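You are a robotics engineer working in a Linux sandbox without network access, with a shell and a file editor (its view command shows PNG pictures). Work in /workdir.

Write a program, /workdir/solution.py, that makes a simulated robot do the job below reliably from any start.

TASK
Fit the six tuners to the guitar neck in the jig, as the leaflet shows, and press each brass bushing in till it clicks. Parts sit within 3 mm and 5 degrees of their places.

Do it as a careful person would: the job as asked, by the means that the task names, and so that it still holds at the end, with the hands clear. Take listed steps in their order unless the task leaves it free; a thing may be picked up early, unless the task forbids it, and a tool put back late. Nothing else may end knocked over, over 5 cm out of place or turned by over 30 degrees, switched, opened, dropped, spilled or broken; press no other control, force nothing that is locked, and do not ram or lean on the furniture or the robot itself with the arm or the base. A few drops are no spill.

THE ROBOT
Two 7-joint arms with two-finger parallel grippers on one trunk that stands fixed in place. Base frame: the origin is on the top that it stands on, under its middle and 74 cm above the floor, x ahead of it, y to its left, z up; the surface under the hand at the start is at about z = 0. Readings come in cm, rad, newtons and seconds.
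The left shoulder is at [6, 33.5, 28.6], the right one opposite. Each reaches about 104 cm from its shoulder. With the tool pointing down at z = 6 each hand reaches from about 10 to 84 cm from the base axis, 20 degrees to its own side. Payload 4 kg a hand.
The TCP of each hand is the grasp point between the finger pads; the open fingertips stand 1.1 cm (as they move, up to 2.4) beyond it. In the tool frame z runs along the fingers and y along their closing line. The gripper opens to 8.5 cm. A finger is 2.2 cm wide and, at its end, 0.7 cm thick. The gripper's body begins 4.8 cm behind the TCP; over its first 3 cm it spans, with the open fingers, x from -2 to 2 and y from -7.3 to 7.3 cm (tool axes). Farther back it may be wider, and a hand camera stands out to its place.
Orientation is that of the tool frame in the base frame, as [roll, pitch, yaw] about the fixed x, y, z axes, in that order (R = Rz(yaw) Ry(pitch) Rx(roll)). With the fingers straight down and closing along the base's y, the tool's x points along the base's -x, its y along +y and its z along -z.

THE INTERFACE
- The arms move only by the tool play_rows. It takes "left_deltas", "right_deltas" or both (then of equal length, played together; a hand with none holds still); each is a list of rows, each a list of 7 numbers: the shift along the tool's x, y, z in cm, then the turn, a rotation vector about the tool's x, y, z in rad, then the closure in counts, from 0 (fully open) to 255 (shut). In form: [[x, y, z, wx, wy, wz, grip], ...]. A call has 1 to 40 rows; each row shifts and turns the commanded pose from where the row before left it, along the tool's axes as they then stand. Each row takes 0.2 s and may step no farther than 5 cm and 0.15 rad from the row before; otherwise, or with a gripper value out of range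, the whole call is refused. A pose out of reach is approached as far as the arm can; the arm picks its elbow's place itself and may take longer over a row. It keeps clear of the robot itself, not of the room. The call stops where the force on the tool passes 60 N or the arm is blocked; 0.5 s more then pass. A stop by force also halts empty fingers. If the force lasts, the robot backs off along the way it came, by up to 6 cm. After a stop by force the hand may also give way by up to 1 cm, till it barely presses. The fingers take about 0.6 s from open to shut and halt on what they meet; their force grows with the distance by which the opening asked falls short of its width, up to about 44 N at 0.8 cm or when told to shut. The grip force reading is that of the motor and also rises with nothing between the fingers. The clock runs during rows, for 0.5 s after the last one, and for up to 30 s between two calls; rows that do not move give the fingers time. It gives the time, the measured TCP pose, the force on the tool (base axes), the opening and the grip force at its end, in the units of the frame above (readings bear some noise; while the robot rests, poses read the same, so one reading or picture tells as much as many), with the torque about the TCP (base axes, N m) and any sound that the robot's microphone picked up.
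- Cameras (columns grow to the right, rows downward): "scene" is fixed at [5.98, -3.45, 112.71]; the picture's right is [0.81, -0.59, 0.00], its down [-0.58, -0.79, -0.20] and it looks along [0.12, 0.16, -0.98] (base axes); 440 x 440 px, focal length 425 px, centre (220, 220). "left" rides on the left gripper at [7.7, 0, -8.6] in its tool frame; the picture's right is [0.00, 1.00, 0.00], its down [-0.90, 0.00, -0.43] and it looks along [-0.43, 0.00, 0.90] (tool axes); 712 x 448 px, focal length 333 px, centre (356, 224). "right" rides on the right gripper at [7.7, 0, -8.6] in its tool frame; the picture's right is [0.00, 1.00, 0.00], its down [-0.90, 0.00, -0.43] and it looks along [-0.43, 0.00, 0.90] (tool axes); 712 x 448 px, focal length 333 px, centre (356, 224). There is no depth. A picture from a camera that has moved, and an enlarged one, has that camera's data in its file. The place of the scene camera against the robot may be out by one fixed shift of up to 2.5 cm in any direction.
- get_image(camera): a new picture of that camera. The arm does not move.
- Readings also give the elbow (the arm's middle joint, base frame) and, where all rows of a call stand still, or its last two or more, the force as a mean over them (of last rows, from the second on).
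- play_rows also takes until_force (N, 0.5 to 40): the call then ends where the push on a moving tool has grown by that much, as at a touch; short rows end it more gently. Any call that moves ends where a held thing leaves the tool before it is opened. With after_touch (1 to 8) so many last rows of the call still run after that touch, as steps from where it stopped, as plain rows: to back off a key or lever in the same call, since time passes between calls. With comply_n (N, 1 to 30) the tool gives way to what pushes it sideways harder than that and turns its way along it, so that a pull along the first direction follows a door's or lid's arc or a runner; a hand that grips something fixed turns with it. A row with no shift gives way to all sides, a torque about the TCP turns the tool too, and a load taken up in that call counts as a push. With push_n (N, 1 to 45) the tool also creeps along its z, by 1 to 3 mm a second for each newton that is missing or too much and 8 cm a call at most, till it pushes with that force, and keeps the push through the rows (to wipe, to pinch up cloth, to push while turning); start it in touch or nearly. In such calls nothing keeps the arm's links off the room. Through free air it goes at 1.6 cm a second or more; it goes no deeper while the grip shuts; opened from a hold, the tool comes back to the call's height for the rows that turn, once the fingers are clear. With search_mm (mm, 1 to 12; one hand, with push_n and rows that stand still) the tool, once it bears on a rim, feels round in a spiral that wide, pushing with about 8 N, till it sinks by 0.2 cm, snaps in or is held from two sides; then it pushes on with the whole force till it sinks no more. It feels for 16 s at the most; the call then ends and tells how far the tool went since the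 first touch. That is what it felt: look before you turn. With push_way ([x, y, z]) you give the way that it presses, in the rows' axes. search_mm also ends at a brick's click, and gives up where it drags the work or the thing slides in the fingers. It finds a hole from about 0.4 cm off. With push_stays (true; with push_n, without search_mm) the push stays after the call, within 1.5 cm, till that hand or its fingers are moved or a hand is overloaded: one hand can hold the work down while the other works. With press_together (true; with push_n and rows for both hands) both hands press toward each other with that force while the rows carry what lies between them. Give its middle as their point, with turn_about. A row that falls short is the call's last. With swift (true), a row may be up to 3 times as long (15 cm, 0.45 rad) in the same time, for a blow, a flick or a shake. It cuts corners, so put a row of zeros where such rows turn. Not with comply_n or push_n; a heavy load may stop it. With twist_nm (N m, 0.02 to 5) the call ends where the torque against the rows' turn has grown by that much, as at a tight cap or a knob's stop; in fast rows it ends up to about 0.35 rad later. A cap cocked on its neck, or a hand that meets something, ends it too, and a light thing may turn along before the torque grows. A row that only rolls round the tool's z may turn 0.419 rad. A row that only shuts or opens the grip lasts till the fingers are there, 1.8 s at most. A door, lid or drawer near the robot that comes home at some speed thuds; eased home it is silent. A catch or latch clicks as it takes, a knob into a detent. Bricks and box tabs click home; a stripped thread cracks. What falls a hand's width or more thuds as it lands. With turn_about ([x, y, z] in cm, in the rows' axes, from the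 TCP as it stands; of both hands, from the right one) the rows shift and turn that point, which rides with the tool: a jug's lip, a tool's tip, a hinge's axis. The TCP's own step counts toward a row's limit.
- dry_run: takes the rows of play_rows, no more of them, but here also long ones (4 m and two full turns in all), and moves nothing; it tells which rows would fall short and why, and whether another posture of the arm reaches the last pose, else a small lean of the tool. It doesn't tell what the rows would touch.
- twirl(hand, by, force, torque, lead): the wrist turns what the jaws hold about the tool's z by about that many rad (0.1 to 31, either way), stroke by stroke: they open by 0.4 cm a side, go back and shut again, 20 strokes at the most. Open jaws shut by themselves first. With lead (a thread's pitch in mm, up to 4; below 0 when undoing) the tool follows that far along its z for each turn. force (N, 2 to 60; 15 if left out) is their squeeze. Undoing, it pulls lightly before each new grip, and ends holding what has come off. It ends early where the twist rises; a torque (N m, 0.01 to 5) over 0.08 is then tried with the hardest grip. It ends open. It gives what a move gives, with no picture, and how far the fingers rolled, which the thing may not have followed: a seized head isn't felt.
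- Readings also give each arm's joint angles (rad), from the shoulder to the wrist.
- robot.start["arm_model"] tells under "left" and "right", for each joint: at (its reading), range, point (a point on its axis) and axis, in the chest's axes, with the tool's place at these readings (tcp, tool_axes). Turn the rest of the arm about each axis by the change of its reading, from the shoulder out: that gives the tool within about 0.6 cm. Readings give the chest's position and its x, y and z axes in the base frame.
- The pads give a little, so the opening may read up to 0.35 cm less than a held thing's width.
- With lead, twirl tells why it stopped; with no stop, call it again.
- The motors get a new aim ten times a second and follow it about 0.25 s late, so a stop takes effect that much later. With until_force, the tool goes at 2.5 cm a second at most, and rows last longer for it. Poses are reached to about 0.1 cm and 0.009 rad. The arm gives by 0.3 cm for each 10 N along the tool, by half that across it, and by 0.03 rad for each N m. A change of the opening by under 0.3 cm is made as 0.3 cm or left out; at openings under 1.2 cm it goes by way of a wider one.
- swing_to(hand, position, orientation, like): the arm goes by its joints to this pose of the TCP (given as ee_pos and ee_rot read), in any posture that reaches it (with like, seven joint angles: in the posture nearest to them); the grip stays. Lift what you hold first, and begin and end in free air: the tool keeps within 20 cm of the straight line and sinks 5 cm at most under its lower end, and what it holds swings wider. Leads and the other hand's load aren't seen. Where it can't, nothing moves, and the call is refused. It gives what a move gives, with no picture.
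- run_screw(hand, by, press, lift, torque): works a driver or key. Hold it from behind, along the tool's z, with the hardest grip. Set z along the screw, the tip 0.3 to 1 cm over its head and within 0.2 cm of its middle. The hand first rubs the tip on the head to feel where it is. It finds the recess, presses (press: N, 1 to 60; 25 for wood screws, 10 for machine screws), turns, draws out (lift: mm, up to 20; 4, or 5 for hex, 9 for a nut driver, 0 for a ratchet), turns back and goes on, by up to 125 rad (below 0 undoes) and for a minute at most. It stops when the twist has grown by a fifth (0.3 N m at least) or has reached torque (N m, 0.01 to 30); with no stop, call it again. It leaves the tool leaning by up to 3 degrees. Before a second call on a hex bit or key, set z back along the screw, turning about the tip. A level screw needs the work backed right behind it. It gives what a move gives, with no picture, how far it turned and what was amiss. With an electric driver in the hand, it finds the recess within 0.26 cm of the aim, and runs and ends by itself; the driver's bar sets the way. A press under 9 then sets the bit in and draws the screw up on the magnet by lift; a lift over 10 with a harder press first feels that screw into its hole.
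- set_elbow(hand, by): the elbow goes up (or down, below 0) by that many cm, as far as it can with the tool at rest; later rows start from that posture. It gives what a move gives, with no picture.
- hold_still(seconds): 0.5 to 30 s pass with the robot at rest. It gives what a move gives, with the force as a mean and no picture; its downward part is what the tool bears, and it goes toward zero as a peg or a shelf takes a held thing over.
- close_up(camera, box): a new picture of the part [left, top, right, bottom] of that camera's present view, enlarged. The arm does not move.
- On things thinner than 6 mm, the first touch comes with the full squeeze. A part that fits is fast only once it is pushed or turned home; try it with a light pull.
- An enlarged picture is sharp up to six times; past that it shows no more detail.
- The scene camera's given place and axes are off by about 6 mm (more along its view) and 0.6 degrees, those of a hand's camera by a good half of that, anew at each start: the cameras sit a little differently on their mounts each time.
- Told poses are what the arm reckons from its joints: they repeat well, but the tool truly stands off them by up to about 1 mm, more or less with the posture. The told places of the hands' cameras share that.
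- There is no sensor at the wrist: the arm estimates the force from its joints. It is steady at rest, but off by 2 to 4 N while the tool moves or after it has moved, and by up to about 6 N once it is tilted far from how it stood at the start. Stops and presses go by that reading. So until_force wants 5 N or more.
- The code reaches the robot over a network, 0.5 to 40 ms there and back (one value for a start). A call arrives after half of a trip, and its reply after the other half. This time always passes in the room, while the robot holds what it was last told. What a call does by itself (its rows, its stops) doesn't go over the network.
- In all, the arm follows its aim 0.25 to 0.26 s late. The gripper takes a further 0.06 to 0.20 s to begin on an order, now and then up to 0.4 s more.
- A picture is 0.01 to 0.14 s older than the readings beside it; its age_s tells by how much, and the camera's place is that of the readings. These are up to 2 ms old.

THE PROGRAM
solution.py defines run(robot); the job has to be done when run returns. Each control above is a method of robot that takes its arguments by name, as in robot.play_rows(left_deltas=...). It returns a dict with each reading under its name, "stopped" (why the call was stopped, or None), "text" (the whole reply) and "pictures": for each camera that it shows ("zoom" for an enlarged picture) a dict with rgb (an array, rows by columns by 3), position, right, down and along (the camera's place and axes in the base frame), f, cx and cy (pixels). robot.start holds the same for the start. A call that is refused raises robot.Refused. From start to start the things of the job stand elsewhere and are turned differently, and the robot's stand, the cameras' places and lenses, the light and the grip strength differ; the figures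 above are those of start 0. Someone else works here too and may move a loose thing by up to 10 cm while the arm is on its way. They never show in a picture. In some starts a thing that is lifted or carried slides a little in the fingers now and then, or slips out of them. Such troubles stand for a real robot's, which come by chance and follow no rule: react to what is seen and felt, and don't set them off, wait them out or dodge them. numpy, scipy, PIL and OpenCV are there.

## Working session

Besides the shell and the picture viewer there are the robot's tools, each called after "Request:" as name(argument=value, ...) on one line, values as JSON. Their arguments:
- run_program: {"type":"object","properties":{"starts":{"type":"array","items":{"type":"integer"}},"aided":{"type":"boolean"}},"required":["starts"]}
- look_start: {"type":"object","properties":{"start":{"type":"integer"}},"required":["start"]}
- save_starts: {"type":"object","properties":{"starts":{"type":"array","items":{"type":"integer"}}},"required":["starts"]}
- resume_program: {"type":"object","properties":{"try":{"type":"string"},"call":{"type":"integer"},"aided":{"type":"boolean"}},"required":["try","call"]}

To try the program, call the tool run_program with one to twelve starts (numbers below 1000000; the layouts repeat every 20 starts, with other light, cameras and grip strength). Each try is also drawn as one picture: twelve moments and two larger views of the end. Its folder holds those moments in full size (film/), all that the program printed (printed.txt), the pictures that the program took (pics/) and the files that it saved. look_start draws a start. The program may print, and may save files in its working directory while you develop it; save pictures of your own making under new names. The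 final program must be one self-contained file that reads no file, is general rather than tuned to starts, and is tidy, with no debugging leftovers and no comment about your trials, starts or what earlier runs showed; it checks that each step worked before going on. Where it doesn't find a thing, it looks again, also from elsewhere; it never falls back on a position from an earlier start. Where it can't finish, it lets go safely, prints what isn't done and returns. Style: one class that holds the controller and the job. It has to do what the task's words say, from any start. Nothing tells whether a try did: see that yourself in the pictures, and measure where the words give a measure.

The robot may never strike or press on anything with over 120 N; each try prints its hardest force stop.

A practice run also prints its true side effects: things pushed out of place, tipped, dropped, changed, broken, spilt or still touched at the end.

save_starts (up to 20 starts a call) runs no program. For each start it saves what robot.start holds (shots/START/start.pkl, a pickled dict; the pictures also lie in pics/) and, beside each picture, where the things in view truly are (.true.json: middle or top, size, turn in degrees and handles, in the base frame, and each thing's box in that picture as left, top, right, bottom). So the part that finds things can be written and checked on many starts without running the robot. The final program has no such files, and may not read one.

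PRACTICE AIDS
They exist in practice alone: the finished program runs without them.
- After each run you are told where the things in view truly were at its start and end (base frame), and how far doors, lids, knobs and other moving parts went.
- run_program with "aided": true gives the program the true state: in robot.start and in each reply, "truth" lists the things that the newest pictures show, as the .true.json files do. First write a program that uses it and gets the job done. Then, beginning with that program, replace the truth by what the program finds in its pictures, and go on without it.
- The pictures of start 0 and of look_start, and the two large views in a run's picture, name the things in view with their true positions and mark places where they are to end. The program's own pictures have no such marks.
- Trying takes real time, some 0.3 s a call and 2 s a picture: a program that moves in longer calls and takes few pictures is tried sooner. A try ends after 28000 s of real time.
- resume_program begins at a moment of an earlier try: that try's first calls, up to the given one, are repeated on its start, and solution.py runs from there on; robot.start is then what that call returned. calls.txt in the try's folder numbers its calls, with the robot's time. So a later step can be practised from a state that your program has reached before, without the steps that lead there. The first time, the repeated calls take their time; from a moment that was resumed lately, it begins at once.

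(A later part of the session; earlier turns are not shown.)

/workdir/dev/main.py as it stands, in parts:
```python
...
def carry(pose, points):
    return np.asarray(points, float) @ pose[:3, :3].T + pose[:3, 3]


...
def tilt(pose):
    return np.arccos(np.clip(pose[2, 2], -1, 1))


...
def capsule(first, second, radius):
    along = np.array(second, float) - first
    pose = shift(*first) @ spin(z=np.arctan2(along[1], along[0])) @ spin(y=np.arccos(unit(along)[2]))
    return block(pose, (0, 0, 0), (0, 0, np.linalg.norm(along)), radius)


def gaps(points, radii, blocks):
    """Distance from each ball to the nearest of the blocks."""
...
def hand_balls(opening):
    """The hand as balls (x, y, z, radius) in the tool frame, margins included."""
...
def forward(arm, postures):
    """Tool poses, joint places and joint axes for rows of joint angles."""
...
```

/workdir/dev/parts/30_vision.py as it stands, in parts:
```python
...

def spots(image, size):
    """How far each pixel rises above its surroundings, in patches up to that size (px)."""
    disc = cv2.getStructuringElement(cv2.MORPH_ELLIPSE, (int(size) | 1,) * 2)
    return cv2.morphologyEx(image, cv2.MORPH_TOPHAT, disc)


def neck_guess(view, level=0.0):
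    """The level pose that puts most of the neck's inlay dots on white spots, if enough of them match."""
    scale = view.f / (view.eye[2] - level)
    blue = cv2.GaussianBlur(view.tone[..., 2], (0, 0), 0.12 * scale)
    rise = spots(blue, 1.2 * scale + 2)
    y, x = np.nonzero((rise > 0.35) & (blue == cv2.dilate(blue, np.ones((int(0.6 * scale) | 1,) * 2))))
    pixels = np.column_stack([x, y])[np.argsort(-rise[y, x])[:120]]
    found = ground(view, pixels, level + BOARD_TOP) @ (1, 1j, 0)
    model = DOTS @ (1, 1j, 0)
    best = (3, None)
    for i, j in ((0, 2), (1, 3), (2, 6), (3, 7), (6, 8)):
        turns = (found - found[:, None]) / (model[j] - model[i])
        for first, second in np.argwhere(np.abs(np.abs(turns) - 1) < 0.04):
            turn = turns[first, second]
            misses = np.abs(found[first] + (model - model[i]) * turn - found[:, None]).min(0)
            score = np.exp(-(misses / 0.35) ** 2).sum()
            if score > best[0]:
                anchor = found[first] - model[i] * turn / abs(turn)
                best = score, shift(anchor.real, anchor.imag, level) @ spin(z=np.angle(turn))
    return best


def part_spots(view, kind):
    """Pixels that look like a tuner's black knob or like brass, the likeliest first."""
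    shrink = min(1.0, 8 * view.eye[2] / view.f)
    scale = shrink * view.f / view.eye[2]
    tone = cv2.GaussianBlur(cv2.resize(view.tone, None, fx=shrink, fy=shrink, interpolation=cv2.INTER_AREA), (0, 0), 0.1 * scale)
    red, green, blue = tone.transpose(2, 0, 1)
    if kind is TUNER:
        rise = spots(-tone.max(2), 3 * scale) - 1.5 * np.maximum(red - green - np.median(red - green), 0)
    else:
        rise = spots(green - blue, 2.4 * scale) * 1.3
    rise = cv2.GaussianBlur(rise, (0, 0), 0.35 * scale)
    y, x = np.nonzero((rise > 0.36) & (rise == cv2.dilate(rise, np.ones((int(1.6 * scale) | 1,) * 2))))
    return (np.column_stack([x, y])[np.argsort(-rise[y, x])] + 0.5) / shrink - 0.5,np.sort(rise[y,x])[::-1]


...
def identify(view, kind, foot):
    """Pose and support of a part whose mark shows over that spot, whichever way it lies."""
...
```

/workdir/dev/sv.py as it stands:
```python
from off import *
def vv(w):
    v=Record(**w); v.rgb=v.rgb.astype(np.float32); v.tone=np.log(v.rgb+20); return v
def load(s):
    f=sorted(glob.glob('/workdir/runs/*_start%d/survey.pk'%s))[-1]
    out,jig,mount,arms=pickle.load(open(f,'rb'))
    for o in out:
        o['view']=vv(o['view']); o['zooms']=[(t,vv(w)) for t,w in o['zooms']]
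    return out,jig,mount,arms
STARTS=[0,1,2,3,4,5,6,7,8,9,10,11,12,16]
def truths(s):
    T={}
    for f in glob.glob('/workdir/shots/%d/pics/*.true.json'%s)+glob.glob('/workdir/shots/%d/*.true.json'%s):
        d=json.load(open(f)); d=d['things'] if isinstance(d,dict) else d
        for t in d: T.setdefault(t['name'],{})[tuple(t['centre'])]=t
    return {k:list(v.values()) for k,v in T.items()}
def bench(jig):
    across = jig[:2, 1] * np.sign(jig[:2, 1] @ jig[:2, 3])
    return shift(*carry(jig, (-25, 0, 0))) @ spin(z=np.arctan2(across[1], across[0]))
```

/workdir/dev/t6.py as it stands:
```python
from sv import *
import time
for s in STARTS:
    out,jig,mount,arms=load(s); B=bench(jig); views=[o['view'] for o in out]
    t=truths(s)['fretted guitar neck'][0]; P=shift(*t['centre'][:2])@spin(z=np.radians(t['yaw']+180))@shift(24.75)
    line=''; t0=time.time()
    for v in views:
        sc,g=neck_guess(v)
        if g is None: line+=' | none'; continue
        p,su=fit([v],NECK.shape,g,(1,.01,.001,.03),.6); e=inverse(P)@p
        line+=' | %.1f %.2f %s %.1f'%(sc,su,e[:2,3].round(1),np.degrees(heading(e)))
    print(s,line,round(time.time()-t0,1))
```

```bash
cd /workdir/dev; python - <<'E'
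s=open('parts/30_vision.py').read()
a=s.index('def spots('); b=s.index('def neck_guess(')
s=s[:a]+'''def spots(image, size):
    """How far each pixel rises above its surroundings, in patches up to that size (px) every way."""
    rises = []
    for angle in np.arange(8) * np.pi / 8:
        line = np.zeros((2 * int(size / 2) + 1,) * 2, np.uint8)
        ends = np.round(len(line) // 2 * (1 + np.outer((-1, 1), (np.cos(angle), np.sin(angle))))).astype(int)
        rises.append(cv2.morphologyEx(image, cv2.MORPH_TOPHAT, cv2.line(line, *ends.tolist(), 1)))
    return np.min(rises, axis=0)


'''+s[b:]
s=s.replace("rise = spots(-tone.max(2), 3 * scale) - 1.5 * np.maximum(red - green - np.median(red - green), 0)","rise = spots(-tone.max(2), 3.2 * scale) - 1.5 * np.maximum(red - green - np.median(red - green), 0)")
s=s.replace("spots(green - blue, 2.4 * scale) * 1.3","spots(green - blue, 2.8 * scale) * 1.3").replace("rise > 0.36","rise > 0.25")
open('parts/30_vision.py','w').write(s)
E
python t7.py; python t6.py | cut -c1-150
```

```text
0 tuner [0.49 0.49 0.54 0.56 0.56 0.58] 1 [(0.25, [-31, 2, 0])]
0 brass [0.54 0.56 0.58 0.6  0.63 0.66] 0 []
1 tuner [0.42 0.44 0.58 0.61 0.62 0.64] 5 [(0.67, [-26, 62, 0]), (0.62, [-24, 58, 0]), (0.34, [-10, -14, 0]), (0.32, [-9, -13, 0])]
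1 brass [0.44 0.48 0.53 0.54 0.57 0.58] 0 []
2 tuner [0.38 0.43 0.44 0.45 0.45 0.54] 3 [(0.78, [-26, 62, 0]), (0.68, [-24, 58, 0]), (0.27, [-17, 46, 0])]
2 brass [0.46 0.54 0.55 0.56 0.56 0.69] 0 []
3 tuner [0.   0.27 0.4  0.55 0.57 0.66] 3 [(0.33, [-24, 52, 0]), (0.31, [-26, 55, 0]), (0.3, [-15, -17, 0])]
3 brass [0.52 0.54 0.57 0.58 0.61 0.63] 0 []
4 tuner [0.39 0.5  0.61 0.61 0.71 0.77] 1 [(0.33, [-30, 3, 0])]
4 brass [0.42 0.45 0.51 0.59 0.6  0.62] 0 []
5 tuner [0.27 0.51 0.54 0.54 0.58 0.63] 4 [(0.69, [-24, 58, 0]), (0.69, [-26, 62, 0]), (0.4, [-11, -8, 1]), (0.3, [-17, 46, 0])]
5 brass [0.37 0.51 0.52 0.53 0.57 0.57] 0 []
6 tuner [0.   0.   0.32 0.34 0.62 0.66] 3 [(0.6, [-26, 62, 0]), (0.59, [-24, 58, 0]), (0.3, [-12, -7, 1])]
6 brass [0.36 0.45 0.49 0.52 0.54 0.65] 0 []
7 tuner [0.27 0.32 0.45 0.57 0.61 0.67] 9 [(0.65, [-26, 62, 0]), (0.61, [-24, 58, 0]), (0.38, [-6, 36, 0]), (0.38, [-17, 46, 0])]
7 brass [0.52 0.53 0.54 0.56 0.57 0.59] 0 []
8 tuner [0.   0.52 0.58 0.59 0.6  0.64] 4 [(0.76, [-26, 61, 0]), (0.67, [-24, 58, 0]), (0.35, [-17, 46, 0]), (0.3, [-12, 35, 0])]
8 brass [0.41 0.52 0.52 0.53 0.54 0.63] 0 []
9 tuner [0.43 0.45 0.45 0.55 0.58 0.6 ] 3 [(0.36, [-12, 22, 0]), (0.35, [-36, -3, 0]), (0.26, [-13, -17, 0])]
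9 brass [0.48 0.56 0.58 0.61 0.61 0.63] 0 []
10 tuner [0.41 0.52 0.6  0.63 0.74 0.79] 2 [(0.43, [-36, -3, 0]), (0.3, [-6, -6, 0])]
10 brass [0.43 0.54 0.57 0.59 0.62 0.7 ] 0 []
11 tuner [0.43 0.46 0.48 0.5  0.54 0.54] 5 [(0.56, [-32, 23, 0]), (0.54, [-36, 21, 0]), (0.3, [9, 22, 1]), (0.3, [-5, -17, 0])]
11 brass [0.36 0.38 0.49 0.49 0.61 0.66] 0 []
12 tuner [0.54 0.55 0.58 0.59 0.6  0.65] 2 [(0.33, [-36, -3, 0]), (0.27, [-17, -7, 0])]
12 brass [0.56 0.61 0.61 0.61 0.62 0.65] 0 []
16 tuner [0.44 0.46 0.58 0.6  0.6  0.66] 1 [(0.41, [-36, -3, 0])]
16 brass [0.4  0.59 0.6  0.6  0.61 0.66] 0 []
0  | 5.7 0.75 [0.2 0.3] 0.6 | 3.8 0.72 [-0.1  0.3] 0.8 | 8.5 0.78 [-0.2  0.5] 0.5 | 8.2 0.78 [-0.2  0.4] 0.4 0.1
1  | none | 8.6 0.79 [-0.1  0.1] 0.0 | 8.6 0.75 [-0.1  0.1] 0.1 | 8.5 0.83 [-0.1  0.1] -0.1 0.1
2  | none | 6.7 0.74 [0.1 0.3] 0.1 | 6.6 0.70 [-0.2  0.1] -0.1 | 8.1 0.79 [-0.2  0.2] 0.1 0.1
3  | 5.5 0.70 [ 0.1 -0.3] -0.6 | 6.5 0.70 [-0.2 -0.1] -0.4 | 8.5 0.75 [ 0.1 -0.2] -0.7 | 8.2 0.84 [ 0.  -0.1] -0.6 0.1
4  | 6.5 0.75 [ 0.  -0.1] 0.1 | 6.7 0.81 [-0.  -0.1] 0.2 | 8.5 0.74 [-0.2  0.1] 0.0 | 8.7 0.83 [-0.   0.1] -0.2 0.1
5  | none | 7.1 0.72 [-0.3  0.1] -0.3 | 8.8 0.77 [-0.2 -0. ] -0.1 | 8.6 0.86 [-0.3  0. ] -0.2 0.1
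6  | none | 8.5 0.78 [-0.2 -0. ] -0.1 | 8.6 0.71 [-0.2 -0. ] -0.4 | 8.8 0.83 [-0.2 -0.1] -0.3 0.1
7  | none | 8.3 0.76 [ 0.  -0.1] 0.1 | 8.7 0.73 [0.2 0. ] -0.1 | 8.5 0.84 [0.1 0.1] -0.0 0.1
8  | none | 8.4 0.79 [-0.2  0.3] 0.2 | 8.3 0.74 [0.  0.1] 0.2 | 8.5 0.80 [-0.  0.] 0.3 0.1
9  | 6.7 0.71 [-0.2 -0.1] -0.4 | 6.5 0.77 [-0.2 -0. ] -0.3 | 8.6 0.72 [-0.   0.1] -0.0 | 8.3 0.78 [-0.2  0. ] -0.1 0.1
10  | 5.7 0.70 [-0.2  0. ] 0.0 | 5.5 0.74 [-0.3  0. ] 0.1 | 8.7 0.76 [-0.2  0.1] 0.3 | 8.6 0.83 [-0.2  0.1] 0.1 0.1
11  | 4.4 0.56 [-74.3  -2. ] -177.4 | 5.8 0.67 [-0.3  0.2] 0.5 | 8.8 0.84 [-0.1  0.2] 0.5 0.1
12  | 5.6 0.78 [-0.2 -0.1] -0.7 | 4.9 0.74 [-0.1 -0.1] -0.5 | 8.7 0.74 [-0.2 -0.3] -0.8 | 8.5 0.76 [-0.1 -0.2] -0.6 0.1
16  | 8.6 0.76 [-0.1 -0.2] -0.1 | 8.6 0.83 [-0.1 -0.2] 0.0 | 4.9 0.76 [-0.  -0.3] 0.5 | 8.5 0.82 [ 0.  -0.3] 0.1 0.1
```

```bash
cd /workdir/dev; cat > t8.py <<'E'
from sv import *
import time,io,contextlib
rows={'tuner':[],'brass bushing':[]}
for s in (0,2,4,5,6,11,12):
    out,jig,mount,arms=load(s)
    for o in out:
        for t,v in o['zooms']:
            kind=TUNER if t['name']=='tuner' else BUSHING
            c=np.array(t['centre'],float); z=max(0,t['foot_top_z'][0])
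            if kind is TUNER:
                a=np.radians(t['yaw']+90); c=c-1.7*np.array([np.cos(a),np.sin(a),0])
            c[2]=z; t0=time.time(); buf=io.StringIO()
            with contextlib.redirect_stdout(buf): p,su=identify(v,kind,c+(.15,-.15,0))
            cen=carry(p,(-1.6,0,1.9) if kind is TUNER else (0,0,.55)) if p is not None else 0
            rows[t['name']].append('%d t%d z%.1f %s -> %.2f t%d e%.2f %.1fs'%(s,t['tilt'],z,' '.join(buf.getvalue().split()),su,round(np.degrees(tilt(p))) if p is not None else -1,np.linalg.norm((cen-np.array(t['centre']))[:2]),time.time()-t0))
for k in rows:
    r=rows[k]
    for i in range(0,len(r),2): print(' || '.join(r[i:i+2]))
E
python t8.py
```

```text
0 t0 z0.0 0.66 0.31 0.34 0.25 -> 0.66 t0 e0.35 1.0s || 0 t0 z0.0 0.73 0.17 0.21 0.41 -> 0.73 t0 e0.31 0.9s
0 t0 z0.0 0.65 0.27 0.25 0.29 -> 0.65 t0 e0.29 0.9s || 0 t0 z0.0 0.62 0.27 0.28 0.3 -> 0.62 t0 e0.24 0.9s
0 t0 z0.0 0.62 0.23 0.22 0.2 -> 0.62 t0 e0.41 0.9s || 0 t0 z0.0 0.69 0.21 0.2 0.23 -> 0.69 t0 e0.23 1.0s
2 t0 z0.0 0.61 0.25 0.26 0.24 -> 0.61 t0 e0.23 0.8s || 2 t0 z0.0 0.57 0.26 0.25 0.33 -> 0.57 t0 e0.12 0.7s
2 t0 z0.0 0.73 0.3 0.29 0.38 -> 0.73 t0 e0.26 0.8s || 2 t0 z0.0 0.67 0.25 0.24 0.31 -> 0.67 t0 e0.19 0.8s
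2 t0 z0.0 0.71 0.26 0.23 0.41 -> 0.71 t0 e0.14 0.8s || 2 t0 z0.0 0.73 0.3 0.26 0.36 -> 0.73 t1 e0.23 0.8s
4 t0 z0.0 0.62 0.26 0.24 0.27 -> 0.62 t0 e0.32 0.8s || 4 t0 z0.0 0.64 0.21 0.22 0.24 -> 0.64 t0 e0.24 0.8s
4 t0 z0.0 0.66 0.19 0.22 0.41 -> 0.66 t0 e0.13 0.9s || 4 t0 z0.0 0.67 0.32 0.29 0.25 -> 0.67 t0 e0.16 0.8s
4 t0 z0.0 0.72 0.3 0.31 0.28 -> 0.72 t0 e0.23 0.8s || 4 t0 z0.0 0.69 0.19 0.22 0.24 -> 0.69 t1 e0.17 0.8s
5 t0 z0.0 0.68 0.19 0.24 0.26 -> 0.68 t0 e0.08 0.8s || 5 t0 z0.0 0.63 0.25 0.17 0.35 -> 0.63 t0 e0.07 0.8s
5 t0 z0.0 0.63 0.21 0.24 0.35 -> 0.63 t1 e0.11 0.8s || 5 t0 z0.0 0.6 0.23 0.23 0.33 -> 0.60 t0 e0.09 0.8s
5 t0 z0.0 0.67 0.27 0.23 0.28 -> 0.67 t1 e0.05 0.8s || 5 t0 z0.0 0.62 0.24 0.26 0.23 -> 0.62 t0 e0.19 0.8s
6 t0 z0.0 0.63 0.21 0.26 0.34 -> 0.63 t0 e0.08 0.8s || 6 t0 z0.0 0.64 0.3 0.26 0.36 -> 0.64 t0 e0.01 0.8s
6 t0 z0.0 0.67 0.32 0.35 0.32 -> 0.67 t0 e0.18 0.8s || 6 t0 z0.0 0.65 0.22 0.23 0.23 -> 0.65 t0 e0.17 0.8s
6 t0 z0.0 0.76 0.27 0.26 0.38 -> 0.76 t0 e0.08 0.8s || 11 t0 z0.0 0.68 0.3 0.26 0.4 -> 0.68 t0 e0.15 0.8s
11 t0 z0.0 0.68 0.34 0.27 0.38 -> 0.68 t0 e0.20 0.8s || 11 t0 z0.0 0.67 0.24 0.23 0.29 -> 0.67 t1 e0.27 0.8s
11 t0 z0.0 0.64 0.29 0.25 0.36 -> 0.64 t0 e0.19 0.8s || 11 t0 z0.0 0.67 0.23 0.26 0.35 -> 0.67 t0 e0.11 0.8s
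11 t0 z0.0 0.64 0.3 0.27 0.29 -> 0.64 t0 e0.12 0.8s || 12 t0 z0.0 0.73 0.25 0.25 0.43 -> 0.73 t0 e0.04 0.8s
12 t0 z0.0 0.61 0.22 0.24 0.31 -> 0.61 t0 e0.02 0.8s || 12 t0 z0.0 0.63 0.27 0.28 0.29 -> 0.63 t0 e0.08 0.9s
12 t0 z0.0 0.62 0.29 0.27 0.31 -> 0.62 t0 e0.13 0.9s || 12 t0 z0.0 0.65 0.24 0.26 0.35 -> 0.65 t0 e0.06 0.8s
12 t0 z0.0 0.64 0.24 0.24 0.23 -> 0.64 t0 e0.11 0.8s
0 t0 z0.0 0.72 0.37 0.47 -> 0.72 t0 e0.27 0.2s || 0 t0 z0.0 0.75 0.35 0.47 -> 0.75 t0 e0.22 0.2s
0 t0 z0.0 0.78 0.39 0.53 -> 0.78 t0 e0.30 0.2s || 0 t90 z0.0 0.23 0.32 0.77 -> 0.77 t90 e0.30 0.2s
0 t0 z0.0 0.65 0.4 0.43 -> 0.65 t0 e0.10 0.2s || 0 t0 z0.0 0.72 0.33 0.38 -> 0.72 t0 e0.15 0.2s
2 t0 z0.0 0.76 0.3 0.46 -> 0.76 t0 e0.37 0.2s || 2 t0 z0.0 0.72 0.5 0.4 -> 0.72 t0 e0.30 0.1s
2 t0 z0.0 0.8 0.57 0.4 -> 0.80 t0 e0.24 0.1s || 2 t0 z0.0 0.76 0.51 0.41 -> 0.76 t0 e0.23 0.2s
2 t0 z0.0 0.72 0.38 0.42 -> 0.72 t0 e0.26 0.2s || 2 t180 z0.0 0.39 0.7 0.46 -> 0.70 t180 e0.41 0.2s
4 t0 z0.0 0.87 0.58 0.38 -> 0.87 t0 e0.12 0.1s || 4 t0 z0.0 0.75 0.44 0.44 -> 0.75 t0 e0.16 0.1s
4 t180 z0.0 0.48 0.64 0.37 -> 0.64 t180 e0.22 0.2s || 4 t0 z0.0 0.74 0.46 0.41 -> 0.74 t0 e0.13 0.1s
4 t0 z0.0 0.73 0.35 0.45 -> 0.73 t0 e0.09 0.1s || 4 t0 z0.8 0.82 0.52 0.48 -> 0.82 t0 e0.12 0.1s
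5 t0 z0.0 0.77 0.5 0.37 -> 0.77 t0 e0.06 0.1s || 5 t0 z0.0 0.72 0.41 0.39 -> 0.72 t0 e0.14 0.1s
5 t0 z0.0 0.74 0.48 0.39 -> 0.74 t0 e0.06 0.1s || 5 t0 z0.0 0.72 0.5 0.4 -> 0.72 t0 e0.10 0.1s
5 t0 z0.8 0.86 0.39 0.49 -> 0.86 t0 e0.13 0.1s || 5 t0 z0.0 0.75 0.5 0.38 -> 0.75 t0 e0.05 0.1s
6 t0 z0.0 0.7 0.46 0.38 -> 0.70 t0 e0.07 0.1s || 6 t0 z0.0 0.64 0.49 0.43 -> 0.64 t0 e0.07 0.2s
6 t0 z0.8 0.73 0.34 0.46 -> 0.73 t0 e0.16 0.2s || 6 t0 z0.0 0.61 0.32 0.34 -> 0.61 t0 e0.11 0.2s
6 t0 z0.0 0.61 0.46 0.39 -> 0.61 t0 e0.12 0.2s || 6 t0 z0.0 0.65 0.36 0.45 -> 0.65 t0 e0.11 0.2s
11 t0 z0.0 0.85 0.37 0.59 -> 0.85 t0 e0.23 0.2s || 11 t180 z0.0 0.55 0.8 0.44 -> 0.80 t180 e0.15 0.1s
11 t0 z0.0 0.75 0.46 0.45 -> 0.75 t0 e0.21 0.1s || 11 t0 z0.0 0.7 0.43 0.47 -> 0.70 t0 e0.19 0.2s
11 t0 z0.0 0.71 0.31 0.4 -> 0.71 t0 e0.19 0.1s || 11 t0 z0.0 0.71 0.35 0.39 -> 0.71 t0 e0.13 0.2s
12 t0 z0.0 0.79 0.62 0.39 -> 0.79 t0 e0.05 0.1s || 12 t0 z0.0 0.76 0.3 0.52 -> 0.76 t0 e0.12 0.2s
12 t0 z0.0 0.8 0.51 0.39 -> 0.80 t0 e0.11 0.1s || 12 t0 z0.0 0.84 0.56 0.45 -> 0.84 t0 e0.04 0.2s
12 t0 z0.0 0.81 0.39 0.5 -> 0.81 t0 e0.13 0.2s || 12 t0 z0.0 0.69 0.33 0.4 -> 0.69 t0 e0.05 0.1s
```

```bash
cd /workdir; grep -h -A1 REFUSED runs/02[01]*/printed.txt | cut -c1-260 | head -24; cd dev; python - <<'E'
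from sv import *
out,jig,mount,arms=load(1)
arm=arms['left']
def own(q):
    T,J,_=forward(arm,np.array([q])); T=T[0];J=J[0]; b=hand_balls(8.5); P=carry(T,b[:,:3])
    return gaps(P,b[:,3],[capsule(J[1],J[3],0)]).min().round(1),gaps(P,b[:,3],[capsule(J[0]*(1,1,0),J[1],0)]).min().round(1),(T[:3,3]-J[1]).round(1)
print(own([-0.6,-0.49,-0.13,2.22,0.42,1.94,-2.19]))
for s in (0,1,3,11):
  for o in load(s)[0]:
    if o['hand']=='left': print(o['posture'].round(2),own(o['posture']))
print(own([0,-.15,0,2.05,0,1.24,0]),own([0,.3,0,2.45,0,.4,0]),own([0,.3,0,2.45,0,.4,3]))
E
```

```text
REFUSED left [[ 0.412 -0.23  -0.012  2.018  0.586  1.74  -2.059]
 [-0.6   -0.487 -0.132  2.221  0.419  1.942 -2.193]] it found no way there; nothing moved
REFUSED left [[ 0.412 -0.23  -0.012  2.018  0.586  1.74  -2.059]
 [-0.094 -0.359 -0.072  2.12   0.503  1.841 -2.126]] it found no way there; nothing moved
REFUSED left [[ 0.154 -0.297 -0.044  2.068  0.545  1.789 -2.087]
 [-0.094 -0.359 -0.072  2.12   0.503  1.841 -2.126]] it found no way there; nothing moved
REFUSED left [[-0.822 -0.433 -0.468  2.11   0.468  1.662 -1.777]
 [-0.6   -0.487 -0.132  2.221  0.419  1.942 -2.193]] it found no way there; nothing moved
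REFUSED left [[-0.822 -0.433 -0.468  2.11   0.468  1.662 -1.777]
 [-0.711 -0.46  -0.3    2.166  0.444  1.802 -1.985]] it found no way there; nothing moved
REFUSED left [[-0.918 -0.494 -0.389  2.166  0.44   1.745 -1.864]
 [-0.6   -0.487 -0.132  2.221  0.419  1.942 -2.193]] it found no way there; nothing moved
--
REFUSED left [[ 0.401 -0.23  -0.016  2.012  0.585  1.737 -2.054]
 [-0.607 -0.487 -0.132  2.215  0.418  1.942 -2.189]] it found no way there; nothing moved
REFUSED left [[ 0.401 -0.23  -0.016  2.012  0.585  1.737 -2.054]
 [-0.103 -0.358 -0.074  2.114  0.501  1.84  -2.122]] it found no way there; nothing moved
REFUSED left [[ 0.155 -0.295 -0.04   2.063  0.545  1.789 -2.091]
 [-0.103 -0.358 -0.074  2.114  0.501  1.84  -2.122]] it found no way there; nothing moved
REFUSED left [[-0.82  -0.435 -0.456  2.103  0.463  1.66  -1.768]
 [-0.607 -0.487 -0.132  2.215  0.418  1.942 -2.189]] it found no way there; nothing moved
REFUSED left [[-0.82  -0.435 -0.456  2.103  0.463  1.66  -1.768]
 [-0.714 -0.461 -0.294  2.159  0.44   1.801 -1.979]] it found no way there; nothing moved
REFUSED left [[-0.915 -0.494 -0.379  2.157  0.436  1.745 -1.85 ]
(np.float64(3.2), np.float64(11.5), array([-8.5,  7.5,  8.5]))
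[ 1.15 -0.66 -0.21  1.89  0.31  1.79 -1.24] (np.float64(12.8), np.float64(15.9), array([ 8.3, -5.3, 15.3]))
[ 0.14 -0.74 -0.19  2.23  0.14  0.88 -0.38] (np.float64(19.3), np.float64(19.3), array([23.9, -5.5, 11.6]))
[ 1.01  0.13  0.02  1.39 -0.44  1.52  1.36] (np.float64(26.6), np.float64(38.7), array([ 10.1, -40.8,  15.4]))
[ 1.76  0.25  0.06  1.56  0.63  1.81 -2.19] (np.float64(21.2), np.float64(28.6), array([ 13. , -30. ,  11.5]))
[ 0.95 -0.09 -0.13  1.62 -0.39  1.37  1.01] (np.float64(26.7), np.float64(35.6), array([  5.8, -36.6,  15.4]))
[ 1.87  0.39  0.39  1.39  0.47  1.91 -2.22] (np.float64(20.7), np.float64(30.2), array([ 12.6, -30.5,  11.6]))
[ 0.75 -0.1  -0.07  1.63 -0.42  1.8   1.96] (np.float64(18.2), np.float64(24.4), array([  4.9, -24.5,  15.3]))
[ 1.78  0.16  0.06  1.67  0.69  1.69 -2.08] (np.float64(22.6), np.float64(28.5), array([ 14.4, -30.1,  11.6]))
(np.float64(18.4), np.float64(19.4), array([23.5, -0.7,  0.5])) (np.float64(15.7), np.float64(17.9), array([ 24.2,  -0.7, -19.8])) (np.float64(15.7), np.float64(13.8), array([ 24.2,  -0.7, -19.8]))
```

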